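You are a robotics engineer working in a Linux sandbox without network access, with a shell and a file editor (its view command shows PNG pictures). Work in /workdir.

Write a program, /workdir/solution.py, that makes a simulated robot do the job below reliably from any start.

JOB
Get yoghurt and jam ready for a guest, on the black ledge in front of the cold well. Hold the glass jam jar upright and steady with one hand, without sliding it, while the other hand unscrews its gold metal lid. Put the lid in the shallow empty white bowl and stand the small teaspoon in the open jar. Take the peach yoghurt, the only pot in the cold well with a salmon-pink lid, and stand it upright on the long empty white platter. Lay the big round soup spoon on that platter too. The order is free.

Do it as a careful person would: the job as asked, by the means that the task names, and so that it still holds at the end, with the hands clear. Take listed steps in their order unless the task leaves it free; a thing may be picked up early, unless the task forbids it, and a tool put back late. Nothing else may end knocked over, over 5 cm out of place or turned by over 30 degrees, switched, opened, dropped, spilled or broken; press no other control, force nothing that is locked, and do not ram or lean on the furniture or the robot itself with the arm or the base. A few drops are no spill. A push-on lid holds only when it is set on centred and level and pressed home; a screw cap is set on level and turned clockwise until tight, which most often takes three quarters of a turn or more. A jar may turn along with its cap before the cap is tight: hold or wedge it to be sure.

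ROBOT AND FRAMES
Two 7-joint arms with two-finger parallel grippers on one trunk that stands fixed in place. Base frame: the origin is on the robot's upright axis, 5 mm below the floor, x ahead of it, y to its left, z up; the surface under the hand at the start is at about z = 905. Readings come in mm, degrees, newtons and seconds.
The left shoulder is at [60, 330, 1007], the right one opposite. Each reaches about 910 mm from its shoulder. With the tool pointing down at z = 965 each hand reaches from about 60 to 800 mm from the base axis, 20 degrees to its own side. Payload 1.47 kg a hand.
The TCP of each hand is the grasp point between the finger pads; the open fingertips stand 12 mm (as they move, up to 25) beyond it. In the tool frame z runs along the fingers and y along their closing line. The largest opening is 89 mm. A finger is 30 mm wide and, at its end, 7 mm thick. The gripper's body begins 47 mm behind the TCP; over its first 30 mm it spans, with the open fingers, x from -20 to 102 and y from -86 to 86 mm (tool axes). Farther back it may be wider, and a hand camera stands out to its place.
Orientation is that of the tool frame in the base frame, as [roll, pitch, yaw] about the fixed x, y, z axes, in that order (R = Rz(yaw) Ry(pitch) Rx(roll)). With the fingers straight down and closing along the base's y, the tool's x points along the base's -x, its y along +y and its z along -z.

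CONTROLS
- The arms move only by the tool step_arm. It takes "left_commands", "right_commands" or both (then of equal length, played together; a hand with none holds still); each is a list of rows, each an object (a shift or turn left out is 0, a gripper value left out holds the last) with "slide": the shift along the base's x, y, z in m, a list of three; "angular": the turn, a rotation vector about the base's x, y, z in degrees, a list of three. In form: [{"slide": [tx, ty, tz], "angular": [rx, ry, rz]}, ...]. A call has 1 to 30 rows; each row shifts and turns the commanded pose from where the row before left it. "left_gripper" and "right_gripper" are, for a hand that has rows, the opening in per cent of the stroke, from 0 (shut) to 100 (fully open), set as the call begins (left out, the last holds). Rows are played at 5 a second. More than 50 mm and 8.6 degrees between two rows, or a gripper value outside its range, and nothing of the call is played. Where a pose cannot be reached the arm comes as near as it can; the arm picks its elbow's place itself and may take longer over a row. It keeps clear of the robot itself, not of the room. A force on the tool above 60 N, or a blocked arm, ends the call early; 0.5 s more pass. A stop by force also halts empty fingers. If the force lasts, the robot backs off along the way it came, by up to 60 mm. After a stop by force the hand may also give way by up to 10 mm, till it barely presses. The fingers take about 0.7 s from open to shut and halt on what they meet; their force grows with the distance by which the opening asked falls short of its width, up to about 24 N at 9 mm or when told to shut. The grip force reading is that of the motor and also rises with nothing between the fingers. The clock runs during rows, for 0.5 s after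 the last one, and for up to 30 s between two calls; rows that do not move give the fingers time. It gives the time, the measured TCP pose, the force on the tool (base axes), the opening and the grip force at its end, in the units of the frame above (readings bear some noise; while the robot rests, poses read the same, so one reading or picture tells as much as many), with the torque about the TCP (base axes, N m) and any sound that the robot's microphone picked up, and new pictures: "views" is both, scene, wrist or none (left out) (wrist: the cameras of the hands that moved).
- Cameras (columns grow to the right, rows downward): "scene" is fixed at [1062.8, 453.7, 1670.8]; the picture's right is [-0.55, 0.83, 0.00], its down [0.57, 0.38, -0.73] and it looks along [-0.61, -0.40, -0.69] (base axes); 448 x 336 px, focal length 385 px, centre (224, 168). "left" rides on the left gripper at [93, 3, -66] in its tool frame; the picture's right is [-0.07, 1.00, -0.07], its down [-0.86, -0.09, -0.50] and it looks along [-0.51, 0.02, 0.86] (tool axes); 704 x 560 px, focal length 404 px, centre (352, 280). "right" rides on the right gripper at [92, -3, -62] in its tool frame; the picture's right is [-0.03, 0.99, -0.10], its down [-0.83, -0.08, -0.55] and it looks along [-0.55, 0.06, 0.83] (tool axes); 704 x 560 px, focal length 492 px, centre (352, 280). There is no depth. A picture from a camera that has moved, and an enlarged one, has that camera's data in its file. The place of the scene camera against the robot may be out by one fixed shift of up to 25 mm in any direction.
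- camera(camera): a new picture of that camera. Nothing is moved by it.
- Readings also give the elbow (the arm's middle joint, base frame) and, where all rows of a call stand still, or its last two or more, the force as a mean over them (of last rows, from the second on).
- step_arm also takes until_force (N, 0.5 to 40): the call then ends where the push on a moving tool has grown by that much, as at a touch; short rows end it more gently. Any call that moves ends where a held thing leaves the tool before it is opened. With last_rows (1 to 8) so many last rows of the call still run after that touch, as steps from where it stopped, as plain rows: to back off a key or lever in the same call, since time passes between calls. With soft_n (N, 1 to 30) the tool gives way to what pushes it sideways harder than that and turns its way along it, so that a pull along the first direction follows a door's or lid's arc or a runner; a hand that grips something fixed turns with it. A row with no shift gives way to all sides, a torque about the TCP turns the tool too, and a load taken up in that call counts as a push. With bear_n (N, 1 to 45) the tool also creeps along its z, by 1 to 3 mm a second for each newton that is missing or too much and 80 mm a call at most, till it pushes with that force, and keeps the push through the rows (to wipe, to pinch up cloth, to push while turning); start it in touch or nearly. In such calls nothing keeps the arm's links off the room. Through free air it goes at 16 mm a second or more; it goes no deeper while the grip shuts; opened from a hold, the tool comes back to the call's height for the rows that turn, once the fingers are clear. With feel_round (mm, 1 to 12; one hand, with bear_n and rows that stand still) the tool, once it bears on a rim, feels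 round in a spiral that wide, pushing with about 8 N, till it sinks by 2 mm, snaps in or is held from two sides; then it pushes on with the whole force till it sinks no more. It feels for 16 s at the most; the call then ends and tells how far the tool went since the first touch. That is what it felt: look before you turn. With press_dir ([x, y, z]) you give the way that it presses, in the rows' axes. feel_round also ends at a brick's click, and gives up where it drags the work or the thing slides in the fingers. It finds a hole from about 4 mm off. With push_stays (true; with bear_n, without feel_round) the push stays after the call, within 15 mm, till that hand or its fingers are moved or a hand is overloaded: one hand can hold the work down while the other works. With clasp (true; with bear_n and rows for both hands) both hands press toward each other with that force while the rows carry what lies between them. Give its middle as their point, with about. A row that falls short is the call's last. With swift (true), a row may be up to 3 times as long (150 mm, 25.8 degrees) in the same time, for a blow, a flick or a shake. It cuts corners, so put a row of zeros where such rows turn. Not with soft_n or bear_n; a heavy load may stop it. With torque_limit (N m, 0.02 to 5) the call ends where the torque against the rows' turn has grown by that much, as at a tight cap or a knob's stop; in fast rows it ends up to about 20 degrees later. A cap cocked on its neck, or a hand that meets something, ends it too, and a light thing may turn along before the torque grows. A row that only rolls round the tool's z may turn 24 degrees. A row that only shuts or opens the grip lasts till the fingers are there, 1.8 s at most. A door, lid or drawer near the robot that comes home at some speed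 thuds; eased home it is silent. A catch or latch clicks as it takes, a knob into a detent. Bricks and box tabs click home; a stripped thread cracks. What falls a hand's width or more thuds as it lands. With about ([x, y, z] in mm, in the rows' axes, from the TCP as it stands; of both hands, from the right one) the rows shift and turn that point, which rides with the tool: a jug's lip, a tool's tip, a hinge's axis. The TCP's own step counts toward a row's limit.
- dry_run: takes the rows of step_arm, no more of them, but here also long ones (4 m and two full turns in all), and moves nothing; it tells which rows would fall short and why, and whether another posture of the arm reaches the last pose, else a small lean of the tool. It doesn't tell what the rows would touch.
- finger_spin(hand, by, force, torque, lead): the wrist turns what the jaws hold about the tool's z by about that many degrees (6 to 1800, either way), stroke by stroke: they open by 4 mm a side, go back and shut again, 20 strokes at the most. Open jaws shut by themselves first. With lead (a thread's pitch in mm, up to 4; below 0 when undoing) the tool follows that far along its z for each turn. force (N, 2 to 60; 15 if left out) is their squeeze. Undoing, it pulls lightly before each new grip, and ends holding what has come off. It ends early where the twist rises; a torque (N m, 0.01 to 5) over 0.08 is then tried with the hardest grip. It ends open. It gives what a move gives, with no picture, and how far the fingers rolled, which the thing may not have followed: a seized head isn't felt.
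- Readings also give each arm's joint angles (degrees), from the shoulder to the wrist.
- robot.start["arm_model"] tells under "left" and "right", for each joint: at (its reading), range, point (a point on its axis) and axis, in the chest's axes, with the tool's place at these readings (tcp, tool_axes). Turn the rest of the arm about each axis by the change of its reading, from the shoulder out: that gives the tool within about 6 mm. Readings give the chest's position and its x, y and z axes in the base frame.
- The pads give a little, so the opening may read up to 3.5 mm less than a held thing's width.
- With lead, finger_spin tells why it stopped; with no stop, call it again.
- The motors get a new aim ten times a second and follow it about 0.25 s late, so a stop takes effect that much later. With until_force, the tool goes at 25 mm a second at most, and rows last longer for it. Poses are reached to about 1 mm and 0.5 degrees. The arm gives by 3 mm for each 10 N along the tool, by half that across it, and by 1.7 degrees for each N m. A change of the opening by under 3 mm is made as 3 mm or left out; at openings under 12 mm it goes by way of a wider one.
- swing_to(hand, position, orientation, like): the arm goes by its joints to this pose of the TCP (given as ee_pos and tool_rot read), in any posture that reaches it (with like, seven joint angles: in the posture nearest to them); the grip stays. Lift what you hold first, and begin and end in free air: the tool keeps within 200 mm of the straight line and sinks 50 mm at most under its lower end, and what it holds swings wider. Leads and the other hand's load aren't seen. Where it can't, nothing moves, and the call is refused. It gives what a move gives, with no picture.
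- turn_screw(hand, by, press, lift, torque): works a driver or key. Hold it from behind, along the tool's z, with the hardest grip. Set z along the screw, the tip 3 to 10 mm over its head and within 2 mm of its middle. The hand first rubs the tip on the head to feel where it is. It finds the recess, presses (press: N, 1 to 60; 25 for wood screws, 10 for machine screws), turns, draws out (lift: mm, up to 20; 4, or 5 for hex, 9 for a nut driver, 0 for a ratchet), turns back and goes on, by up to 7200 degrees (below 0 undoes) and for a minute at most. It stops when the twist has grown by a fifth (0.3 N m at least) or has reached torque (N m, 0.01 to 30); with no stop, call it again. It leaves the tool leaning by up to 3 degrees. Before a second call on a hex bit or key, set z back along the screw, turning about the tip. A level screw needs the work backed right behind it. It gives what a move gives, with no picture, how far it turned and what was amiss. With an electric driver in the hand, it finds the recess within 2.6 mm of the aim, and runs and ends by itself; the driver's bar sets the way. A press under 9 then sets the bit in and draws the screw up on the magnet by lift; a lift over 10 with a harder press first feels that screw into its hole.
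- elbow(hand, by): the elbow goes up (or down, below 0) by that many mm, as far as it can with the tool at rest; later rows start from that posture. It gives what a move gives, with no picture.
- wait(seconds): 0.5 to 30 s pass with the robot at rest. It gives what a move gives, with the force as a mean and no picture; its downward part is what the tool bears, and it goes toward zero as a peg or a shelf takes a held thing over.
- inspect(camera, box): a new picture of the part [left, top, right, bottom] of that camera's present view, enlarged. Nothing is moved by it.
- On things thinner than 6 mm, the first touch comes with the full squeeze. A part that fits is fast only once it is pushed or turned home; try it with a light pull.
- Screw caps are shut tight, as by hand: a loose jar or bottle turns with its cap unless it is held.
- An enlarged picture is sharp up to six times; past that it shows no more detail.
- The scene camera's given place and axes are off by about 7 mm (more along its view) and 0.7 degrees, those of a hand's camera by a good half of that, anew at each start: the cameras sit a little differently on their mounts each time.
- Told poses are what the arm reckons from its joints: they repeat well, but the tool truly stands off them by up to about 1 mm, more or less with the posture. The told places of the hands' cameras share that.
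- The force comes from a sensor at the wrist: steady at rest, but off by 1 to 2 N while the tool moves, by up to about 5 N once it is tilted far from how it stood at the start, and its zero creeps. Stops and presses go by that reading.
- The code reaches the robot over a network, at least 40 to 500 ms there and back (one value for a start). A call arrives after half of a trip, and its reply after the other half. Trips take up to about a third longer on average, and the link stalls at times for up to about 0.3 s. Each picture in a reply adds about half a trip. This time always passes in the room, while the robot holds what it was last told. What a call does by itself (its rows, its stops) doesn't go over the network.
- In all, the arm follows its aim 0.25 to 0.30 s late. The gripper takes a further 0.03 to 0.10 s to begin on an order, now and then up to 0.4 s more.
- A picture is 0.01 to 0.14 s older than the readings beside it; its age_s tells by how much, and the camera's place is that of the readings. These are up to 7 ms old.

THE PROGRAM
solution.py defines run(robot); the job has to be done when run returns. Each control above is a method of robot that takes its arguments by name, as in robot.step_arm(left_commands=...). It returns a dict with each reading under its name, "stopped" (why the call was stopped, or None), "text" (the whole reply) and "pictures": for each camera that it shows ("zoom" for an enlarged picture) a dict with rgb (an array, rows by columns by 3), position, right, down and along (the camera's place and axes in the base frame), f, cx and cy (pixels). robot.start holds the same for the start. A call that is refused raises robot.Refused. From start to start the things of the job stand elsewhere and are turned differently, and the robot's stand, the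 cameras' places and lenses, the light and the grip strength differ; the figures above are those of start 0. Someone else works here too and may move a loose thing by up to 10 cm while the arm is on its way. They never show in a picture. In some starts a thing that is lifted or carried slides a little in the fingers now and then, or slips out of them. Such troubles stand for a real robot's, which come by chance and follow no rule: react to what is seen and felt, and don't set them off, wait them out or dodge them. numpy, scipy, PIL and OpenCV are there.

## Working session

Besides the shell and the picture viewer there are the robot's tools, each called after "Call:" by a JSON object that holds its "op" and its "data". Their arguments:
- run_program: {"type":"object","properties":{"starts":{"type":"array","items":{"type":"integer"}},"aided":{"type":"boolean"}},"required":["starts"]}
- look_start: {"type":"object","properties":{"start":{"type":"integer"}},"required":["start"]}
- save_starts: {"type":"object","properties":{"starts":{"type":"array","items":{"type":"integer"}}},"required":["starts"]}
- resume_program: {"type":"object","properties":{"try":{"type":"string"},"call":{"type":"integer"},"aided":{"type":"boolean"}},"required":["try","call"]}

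Start 0 reads:
time_s: 0.0
left_ee_pos: [338.4, 198.7, 1247.7]
left_tool_rot: [-179.9, 0.0, -179.9]
left_force: [0.0, 0.0, 0.0]
left_torque: [0.0, 0.0, 0.0]
left_width: 88.8
left_grasp_force: 0.0
left_joint angles: [83.7, -29.9, -33.3, 89.6, -17.5, 114.9, -133.4]
left_elbow: [77.0, 439.8, 1283.0]
right_ee_pos: [377.0, -106.5, 1156.0]
right_tool_rot: [-180.0, 0.0, 179.9]
right_force: [0.0, 0.0, 0.0]
right_torque: [0.0, 0.0, 0.0]
right_width: 88.8
right_grasp_force: 0.0
right_joint angles: [52.1, -15.4, -13.7, 101.2, -3.6, 93.8, -141.3]
right_elbow: [51.8, -359.9, 1303.0]
chest position: [0.0, -0.0, 1007.1]
chest axes: [[1.0, -0.0002, 0.0], [0.0002, 1.0, 0.0], [0.0, 0.0, 1.0]]
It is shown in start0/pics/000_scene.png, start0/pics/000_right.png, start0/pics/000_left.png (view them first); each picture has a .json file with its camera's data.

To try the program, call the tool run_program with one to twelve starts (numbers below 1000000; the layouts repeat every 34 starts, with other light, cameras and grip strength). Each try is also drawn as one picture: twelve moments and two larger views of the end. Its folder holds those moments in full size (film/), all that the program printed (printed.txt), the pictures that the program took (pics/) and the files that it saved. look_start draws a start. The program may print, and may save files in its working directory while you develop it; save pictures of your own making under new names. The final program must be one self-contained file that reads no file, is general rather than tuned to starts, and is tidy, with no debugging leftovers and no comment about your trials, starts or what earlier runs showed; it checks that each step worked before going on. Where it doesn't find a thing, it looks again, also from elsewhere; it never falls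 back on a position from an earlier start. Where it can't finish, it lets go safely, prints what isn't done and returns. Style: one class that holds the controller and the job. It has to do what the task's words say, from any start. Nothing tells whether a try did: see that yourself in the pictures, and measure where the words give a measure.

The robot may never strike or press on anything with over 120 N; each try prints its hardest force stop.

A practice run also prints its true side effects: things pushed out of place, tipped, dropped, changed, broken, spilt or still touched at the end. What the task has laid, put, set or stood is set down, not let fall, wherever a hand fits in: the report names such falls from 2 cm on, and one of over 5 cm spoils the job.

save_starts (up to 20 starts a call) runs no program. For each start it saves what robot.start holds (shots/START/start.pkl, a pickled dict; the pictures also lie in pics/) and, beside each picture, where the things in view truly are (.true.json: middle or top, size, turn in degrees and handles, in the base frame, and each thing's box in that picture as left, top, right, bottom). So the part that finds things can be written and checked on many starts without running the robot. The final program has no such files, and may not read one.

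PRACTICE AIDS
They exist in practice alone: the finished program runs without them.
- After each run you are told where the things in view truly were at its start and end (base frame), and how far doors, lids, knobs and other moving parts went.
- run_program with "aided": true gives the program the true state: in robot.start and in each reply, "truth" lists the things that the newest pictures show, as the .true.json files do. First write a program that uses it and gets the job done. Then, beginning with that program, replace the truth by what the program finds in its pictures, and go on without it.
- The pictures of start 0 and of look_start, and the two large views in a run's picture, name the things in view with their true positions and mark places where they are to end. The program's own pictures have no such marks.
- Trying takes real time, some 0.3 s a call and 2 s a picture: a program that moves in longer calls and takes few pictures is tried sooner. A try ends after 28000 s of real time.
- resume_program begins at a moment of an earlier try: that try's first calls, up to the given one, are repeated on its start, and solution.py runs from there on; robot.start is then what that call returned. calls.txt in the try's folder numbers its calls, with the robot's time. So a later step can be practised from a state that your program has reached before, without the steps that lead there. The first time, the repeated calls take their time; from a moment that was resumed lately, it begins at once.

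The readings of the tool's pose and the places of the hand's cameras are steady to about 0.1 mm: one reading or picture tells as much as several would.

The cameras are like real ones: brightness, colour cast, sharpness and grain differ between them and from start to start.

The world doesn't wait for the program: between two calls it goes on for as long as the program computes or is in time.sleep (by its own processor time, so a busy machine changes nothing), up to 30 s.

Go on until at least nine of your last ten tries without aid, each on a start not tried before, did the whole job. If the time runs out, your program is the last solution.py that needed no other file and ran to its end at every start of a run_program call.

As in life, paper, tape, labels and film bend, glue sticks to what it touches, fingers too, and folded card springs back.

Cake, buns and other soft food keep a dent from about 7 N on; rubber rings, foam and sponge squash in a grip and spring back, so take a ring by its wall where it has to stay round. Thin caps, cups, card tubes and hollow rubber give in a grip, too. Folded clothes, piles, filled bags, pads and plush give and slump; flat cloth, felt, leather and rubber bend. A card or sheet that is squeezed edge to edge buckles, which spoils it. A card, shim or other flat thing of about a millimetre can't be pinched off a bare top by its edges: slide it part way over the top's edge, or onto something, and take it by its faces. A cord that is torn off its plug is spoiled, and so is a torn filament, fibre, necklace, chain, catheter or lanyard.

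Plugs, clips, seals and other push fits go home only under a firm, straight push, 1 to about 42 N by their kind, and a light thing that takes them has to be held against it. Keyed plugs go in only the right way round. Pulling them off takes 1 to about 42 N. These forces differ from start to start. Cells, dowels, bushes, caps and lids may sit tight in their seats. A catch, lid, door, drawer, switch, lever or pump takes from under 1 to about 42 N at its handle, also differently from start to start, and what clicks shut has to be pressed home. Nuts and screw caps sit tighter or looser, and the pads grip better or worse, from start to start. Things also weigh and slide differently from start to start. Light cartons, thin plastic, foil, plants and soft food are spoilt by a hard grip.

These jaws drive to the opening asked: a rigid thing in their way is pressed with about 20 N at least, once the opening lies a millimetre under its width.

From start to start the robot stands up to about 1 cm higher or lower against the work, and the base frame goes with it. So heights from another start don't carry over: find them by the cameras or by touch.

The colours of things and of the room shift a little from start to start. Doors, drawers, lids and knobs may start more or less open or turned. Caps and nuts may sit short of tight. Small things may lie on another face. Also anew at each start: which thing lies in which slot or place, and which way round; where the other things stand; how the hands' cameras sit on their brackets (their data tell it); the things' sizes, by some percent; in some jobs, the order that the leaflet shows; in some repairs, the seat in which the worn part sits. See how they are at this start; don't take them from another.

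```bash
cd /workdir && ls -laR . | head -50 && cat start0/pics/*.json && nproc && free -g && python3 -c "import cv2, numpy, scipy; print(cv2.__version__, numpy.__version__, scipy.__version__)"; python3 --version; pip list 2>/dev/null
```

```text
.:
total 16
drwxr-xr-x  4 agent agent 4096 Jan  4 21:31 .
drwxr-xr-x 22 root  root  4096 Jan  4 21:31 ..
drwxr-xr-x  2 agent agent 4096 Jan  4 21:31 pics
drwxr-xr-x  3 agent agent 4096 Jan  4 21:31 start0

./pics:
total 8
drwxr-xr-x 2 agent agent 4096 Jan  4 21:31 .
drwxr-xr-x 4 agent agent 4096 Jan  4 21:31 ..

./start0:
total 12
drwxr-xr-x 3 agent agent 4096 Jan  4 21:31 .
drwxr-xr-x 4 agent agent 4096 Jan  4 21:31 ..
drwxr-xr-x 2 agent agent 4096 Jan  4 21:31 pics

./start0/pics:
total 1276
drwxr-xr-x 2 agent agent   4096 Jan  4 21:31 .
drwxr-xr-x 3 agent agent   4096 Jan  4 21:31 ..
-rw-r--r-- 1 agent agent    195 Jan  1  1970 000_left.json
-rw-r--r-- 1 agent agent 528668 Jan  1  1970 000_left.png
-rw-r--r-- 1 agent agent    197 Jan  1  1970 000_right.json
-rw-r--r-- 1 agent agent 490344 Jan  1  1970 000_right.png
-rw-r--r-- 1 agent agent    197 Jan  1  1970 000_scene.json
-rw-r--r-- 1 agent agent 259034 Jan  1  1970 000_scene.png
{"position": [246.4, 201.9, 1314.6], "right": [0.0683, 0.9954, 0.0667], "down": [0.859, -0.0927, 0.5037], "along": [0.5075, 0.0229, -0.8614], "f": 404.0, "cx": 352.0, "cy": 280.0, "age_s": 0.043}{"position": [286.1, -109.4, 1218.7], "right": [0.0367, 0.9943, 0.0999], "down": [0.8328, -0.0857, 0.5469], "along": [0.5524, 0.0631, -0.8312], "f": 492.0, "cx": 352.0, "cy": 280.0, "age_s": 0.033}{"position": [1062.8, 453.7, 1670.8], "right": [-0.5521, 0.8338, 0.0], "down": [0.5722, 0.3789, -0.7274], "along": [-0.6065, -0.4016, -0.6862], "f": 385.2, "cx": 224.0, "cy": 168.0, "age_s": 0.061}2
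               total        used        free      shared  buff/cache   available
Mem:               3           0           3           0           0           3
Swap:              0           0           0
4.12.0 2.3.5 1.16.1
Python 3.13.15
```

View /workdir/start0/pics/000_scene.png

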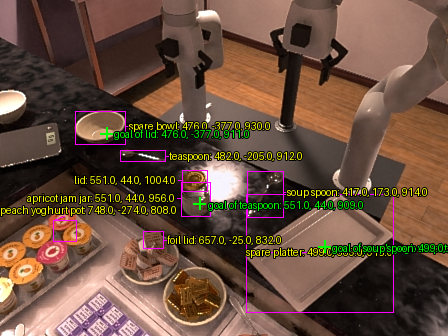

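View /workdir/start0/pics/000_right.png

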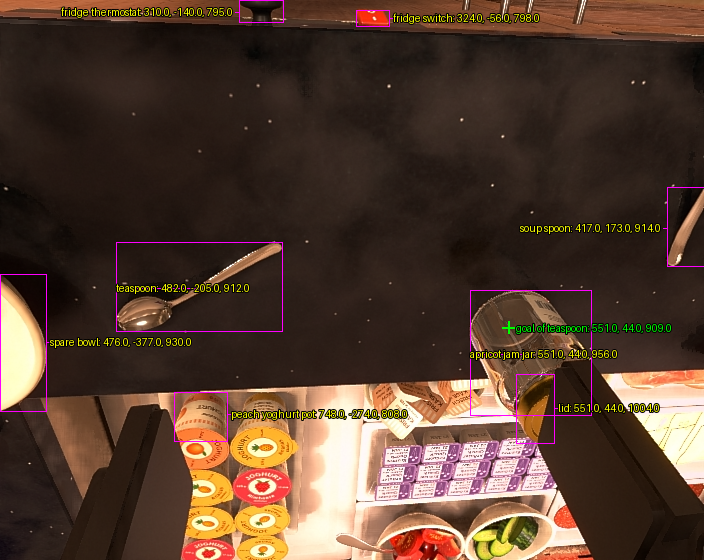

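View /workdir/start0/pics/000_left.png

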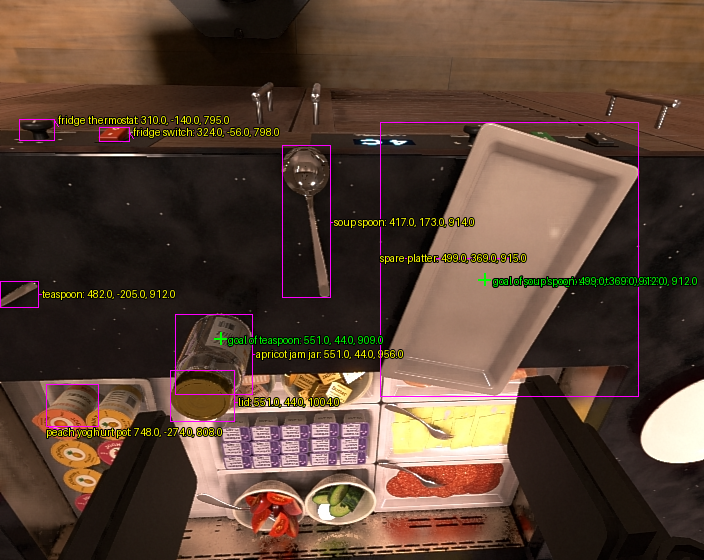

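Call:
{"op": "save_starts", "data": {"starts": [0,1,2,3,4,5,6,7,8,9,10,11,12,13,14,15,16,17,18,19]}}

```text
shots/0: start.pkl, pics/000_scene.true.json, pics/000_right.true.json, pics/000_left.true.json
shots/1: start.pkl, pics/000_scene.true.json, pics/000_right.true.json, pics/000_left.true.json
shots/2: start.pkl, pics/000_scene.true.json, pics/000_right.true.json, pics/000_left.true.json
shots/3: start.pkl, pics/000_scene.true.json, pics/000_right.true.json, pics/000_left.true.json
shots/4: start.pkl, pics/000_scene.true.json, pics/000_right.true.json, pics/000_left.true.json
shots/5: start.pkl, pics/000_scene.true.json, pics/000_right.true.json, pics/000_left.true.json
shots/6: start.pkl, pics/000_scene.true.json, pics/000_right.true.json, pics/000_left.true.json
shots/7: start.pkl, pics/000_scene.true.json, pics/000_right.true.json, pics/000_left.true.json
shots/8: start.pkl, pics/000_scene.true.json, pics/000_right.true.json, pics/000_left.true.json
shots/9: start.pkl, pics/000_scene.true.json, pics/000_right.true.json, pics/000_left.true.json
shots/10: start.pkl, pics/000_scene.true.json, pics/000_right.true.json, pics/000_left.true.json
shots/11: start.pkl, pics/000_scene.true.json, pics/000_right.true.json, pics/000_left.true.json
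shots/12: start.pkl, pics/000_scene.true.json, pics/000_right.true.json, pics/000_left.true.json
shots/13: start.pkl, pics/000_scene.true.json, pics/000_right.true.json, pics/000_left.true.json
shots/14: start.pkl, pics/000_scene.true.json, pics/000_right.true.json, pics/000_left.true.json
shots/15: start.pkl, pics/000_scene.true.json, pics/000_right.true.json, pics/000_left.true.json
shots/16: start.pkl, pics/000_scene.true.json, pics/000_right.true.json, pics/000_left.true.json
shots/17: start.pkl, pics/000_scene.true.json, pics/000_right.true.json, pics/000_left.true.json
shots/18: start.pkl, pics/000_scene.true.json, pics/000_right.true.json, pics/000_left.true.json
shots/19: start.pkl, pics/000_scene.true.json, pics/000_right.true.json, pics/000_left.true.json
```

```bash
cd /workdir && ls -R shots | head -40; cat shots/0/pics/*.true.json
```

```text
shots:
0
1
10
11
12
13
14
15
16
17
18
19
2
3
4
5
6
7
8
9

shots/0:
pics
start.pkl

shots/0/pics:
000_left.json
000_left.png
000_left.true.json
000_right.json
000_right.png
000_right.true.json
000_scene.json
000_scene.png
000_scene.true.json

shots/1:
pics
start.pkl
{"time_s": 0.0, "things": [{"name": "apricot jam jar", "centre": [551.0, 44.0, 956.0], "size": [72.0, 72.0, 103.0], "yaw": 161.0, "tilt": 0, "foot_top_z": [905.0, 1008.0], "box": [175, 314, 252, 394]}, {"name": "lid", "centre": [551.0, 44.0, 1004.0], "size": [61.0, 61.0, 14.0], "yaw": 161.0, "tilt": 0, "foot_top_z": [997.0, 1011.0], "box": [170, 370, 234, 421]}, {"name": "spare bowl", "top": [476.0, -377.0, 911.0], "size": [59.0, 59.0], "yaw": 2.0}, {"name": "teaspoon", "centre": [482.0, -205.0, 912.0], "size": [140.0, 29.0, 14.0], "yaw": -68.0, "tilt": 0, "foot_top_z": [905.0, 919.0], "handles": [[475.0, -187.0, 912.0]], "box": [0, 281, 38, 307]}, {"name":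 "jam", "top": [551.0, 44.0, 909.0], "size": [49.0, 49.0], "yaw": 161.0}, {"name": "peach yoghurt pot", "centre": [748.0, -274.0, 808.0], "size": [71.0, 71.0, 66.0], "yaw": -23.0, "tilt": 0, "foot_top_z": [775.0, 841.0], "box": [46, 384, 98, 426]}, {"name": "spare platter", "centre": [499.0, 369.0, 915.0], "size": [324.0, 175.0, 21.0], "yaw": -19.0, "tilt": 0, "foot_top_z": [905.0, 926.0], "box": [380, 122, 638, 396]}, {"name": "soup spoon", "centre": [417.0, 173.0, 914.0], "size": [177.0, 45.0, 18.0], "yaw": -179.0, "tilt": 0, "foot_top_z": [905.0, 923.0], "handles": [[442.0, 174.0, 914.0]], "box": [282, 145, 330, 297]}, {"name": "fridge switch", "centre": [324.0, -56.0, 798.0], "moves": "turns", "axis": [0.09, 1.0, 0.0], "pivot": [328.0, -56.0, 797.0], "now": 10.0, "shut_open": [-10.0, 10.0], "box": [99, 127, 129, 141]}, {"name": "spare bowl", "centre": [476.0, -377.0, 930.0], "size": [147.0, 145.0, 50.0], "yaw": 2.0, "tilt": 0, "foot_top_z": [905.0, 955.0]}, {"name": "fridge thermostat", "centre": [310.0, -140.0, 795.0], "handles": [[307.0, -140.0, 795.0]], "moves": "turns", "axis": [1.0, -0.09, 0.0], "pivot": [323.0, -141.0, 795.0], "now": -25.0, "shut_open": [-75.0, 75.0], "box": [19, 119, 54, 140]}, {"name": "foil lid", "centre": [657.0, -25.0, 832.0], "corners": [[686.0, -23.0, 831.0], [651.0, 2.0, 824.0], [628.0, -27.0, 834.0], [664.0, -54.0, 841.0]], "top_z": 841.0, "own_corners": [[628.0, -27.0, 834.0], [664.0, -54.0, 841.0], [686.0, -23.0, 831.0], [651.0, 2.0, 824.0]], "lies_open": 1.0}]}{"time_s": 0.0, "things": [{"name": "apricot jam jar", "centre": [551.0, 44.0, 956.0], "size": [72.0, 72.0, 103.0], "yaw": 161.0, "tilt": 0, "foot_top_z": [905.0, 1008.0], "box": [470, 290, 591, 415]}, {"name": "lid", "centre": [551.0, 44.0, 1004.0], "size": [61.0, 61.0, 14.0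], "yaw": 161.0, "tilt": 0, "foot_top_z": [997.0, 1011.0], "box": [516, 374, 554, 443]}, {"name": "spare bowl", "top": [476.0, -377.0, 911.0], "size": [59.0, 59.0], "yaw": 2.0}, {"name": "teaspoon", "centre": [482.0, -205.0, 912.0], "size": [140.0, 29.0, 14.0], "yaw": -68.0, "tilt": 0, "foot_top_z": [905.0, 919.0], "handles": [[475.0, -187.0, 912.0]], "box": [116, 242, 282, 331]}, {"name": "jam", "top": [551.0, 44.0, 909.0], "size": [49.0, 49.0], "yaw": 161.0}, {"name": "peach yoghurt pot", "centre": [748.0, -274.0, 808.0], "size": [71.0, 71.0, 66.0], "yaw": -23.0, "tilt": 0, "foot_top_z": [775.0, 841.0], "box": [174, 392, 227, 441]}, {"name": "spare platter", "centre": [499.0, 369.0, 915.0], "size": [324.0, 175.0, 21.0], "yaw": -19.0, "tilt": 0, "foot_top_z": [905.0, 926.0]}, {"name": "soup spoon", "centre": [417.0, 173.0, 914.0], "size": [177.0, 45.0, 18.0], "yaw": -179.0, "tilt": 0, "foot_top_z": [905.0, 923.0], "handles": [[442.0, 174.0, 914.0]], "box": [667, 187, 704, 266]}, {"name": "fridge switch", "centre": [324.0, -56.0, 798.0], "moves": "turns", "axis": [0.09, 1.0, 0.0], "pivot": [328.0, -56.0, 797.0], "now": 10.0, "shut_open": [-10.0, 10.0], "box": [356, 10, 389, 26]}, {"name": "spare bowl", "centre": [476.0, -377.0, 930.0], "size": [147.0, 145.0, 50.0], "yaw": 2.0, "tilt": 0, "foot_top_z": [905.0, 955.0], "box": [0, 274, 46, 411]}, {"name": "fridge thermostat", "centre": [310.0, -140.0, 795.0], "handles": [[307.0, -140.0, 795.0]], "moves": "turns", "axis": [1.0, -0.09, 0.0], "pivot": [323.0, -141.0, 795.0], "now": -25.0, "shut_open": [-75.0, 75.0], "box": [239, 0, 283, 22]}, {"name": "foil lid", "centre": [657.0, -25.0, 832.0], "corners": [[686.0, -23.0, 831.0], [651.0, 2.0, 824.0], [628.0, -27.0, 834.0], [664.0, -54.0, 841.0]], "top_z": 841.0, "own_corners":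 [[628.0, -27.0, 834.0], [664.0, -54.0, 841.0], [686.0, -23.0, 831.0], [651.0, 2.0, 824.0]], "lies_open": 1.0}]}{"time_s": 0.0, "things": [{"name": "apricot jam jar", "centre": [551.0, 44.0, 956.0], "size": [72.0, 72.0, 103.0], "yaw": 161.0, "tilt": 0, "foot_top_z": [905.0, 1008.0], "box": [181, 182, 210, 216]}, {"name": "lid", "centre": [551.0, 44.0, 1004.0], "size": [61.0, 61.0, 14.0], "yaw": 161.0, "tilt": 0, "foot_top_z": [997.0, 1011.0], "box": [182, 170, 207, 191]}, {"name": "spare bowl", "top": [476.0, -377.0, 911.0], "size": [59.0, 59.0], "yaw": 2.0}, {"name": "teaspoon", "centre": [482.0, -205.0, 912.0], "size": [140.0, 29.0, 14.0], "yaw": -68.0, "tilt": 0, "foot_top_z": [905.0, 919.0], "handles": [[475.0, -187.0, 912.0]], "box": [120, 150, 165, 161]}, {"name": "jam", "top": [551.0, 44.0, 909.0], "size": [49.0, 49.0], "yaw": 161.0}, {"name": "peach yoghurt pot", "centre": [748.0, -274.0, 808.0], "size": [71.0, 71.0, 66.0], "yaw": -23.0, "tilt": 0, "foot_top_z": [775.0, 841.0], "box": [53, 220, 76, 241]}, {"name": "spare platter", "centre": [499.0, 369.0, 915.0], "size": [324.0, 175.0, 21.0], "yaw": -19.0, "tilt": 0, "foot_top_z": [905.0, 926.0], "box": [246, 194, 393, 312]}, {"name": "soup spoon", "centre": [417.0, 173.0, 914.0], "size": [177.0, 45.0, 18.0], "yaw": -179.0, "tilt": 0, "foot_top_z": [905.0, 923.0], "handles": [[442.0, 174.0, 914.0]], "box": [247, 171, 283, 217]}, {"name": "fridge switch", "centre": [324.0, -56.0, 798.0], "moves": "turns", "axis": [0.09, 1.0, 0.0], "pivot": [328.0, -56.0, 797.0], "now": 10.0, "shut_open": [-10.0, 10.0]}, {"name": "spare bowl", "centre": [476.0, -377.0, 930.0], "size": [147.0, 145.0, 50.0], "yaw": 2.0, "tilt": 0, "foot_top_z": [905.0, 955.0], "box": [75, 111, 125, 144]}, {"name": "fridge thermostat", "centre": [310.0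, -140.0, 795.0], "handles": [[307.0, -140.0, 795.0]], "moves": "turns", "axis": [1.0, -0.09, 0.0], "pivot": [323.0, -141.0, 795.0], "now": -25.0, "shut_open": [-75.0, 75.0]}, {"name": "foil lid", "centre": [657.0, -25.0, 832.0], "corners": [[686.0, -23.0, 831.0], [651.0, 2.0, 824.0], [628.0, -27.0, 834.0], [664.0, -54.0, 841.0]], "top_z": 841.0, "own_corners": [[628.0, -27.0, 834.0], [664.0, -54.0, 841.0], [686.0, -23.0, 831.0], [651.0, 2.0, 824.0]], "lies_open": 1.0, "box": [143, 231, 163, 248]}]}
```

Call:
{"op": "save_starts", "data": {"starts": [20,21,22,23,24,25,26,27,28,29,30,31,32,33]}}

```text
shots/20: start.pkl, pics/000_scene.true.json, pics/000_right.true.json, pics/000_left.true.json
shots/21: start.pkl, pics/000_scene.true.json, pics/000_right.true.json, pics/000_left.true.json
shots/22: start.pkl, pics/000_scene.true.json, pics/000_right.true.json, pics/000_left.true.json
shots/23: start.pkl, pics/000_scene.true.json, pics/000_right.true.json, pics/000_left.true.json
shots/24: start.pkl, pics/000_scene.true.json, pics/000_right.true.json, pics/000_left.true.json
shots/25: start.pkl, pics/000_scene.true.json, pics/000_right.true.json, pics/000_left.true.json
shots/26: start.pkl, pics/000_scene.true.json, pics/000_right.true.json, pics/000_left.true.json
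shots/27: start.pkl, pics/000_scene.true.json, pics/000_right.true.json, pics/000_left.true.json
shots/28: start.pkl, pics/000_scene.true.json, pics/000_right.true.json, pics/000_left.true.json
shots/29: start.pkl, pics/000_scene.true.json, pics/000_right.true.json, pics/000_left.true.json
shots/30: start.pkl, pics/000_scene.true.json, pics/000_right.true.json, pics/000_left.true.json
shots/31: start.pkl, pics/000_scene.true.json, pics/000_right.true.json, pics/000_left.true.json
shots/32: start.pkl, pics/000_scene.true.json, pics/000_right.true.json, pics/000_left.true.json
shots/33: start.pkl, pics/000_scene.true.json, pics/000_right.true.json, pics/000_left.true.json
```

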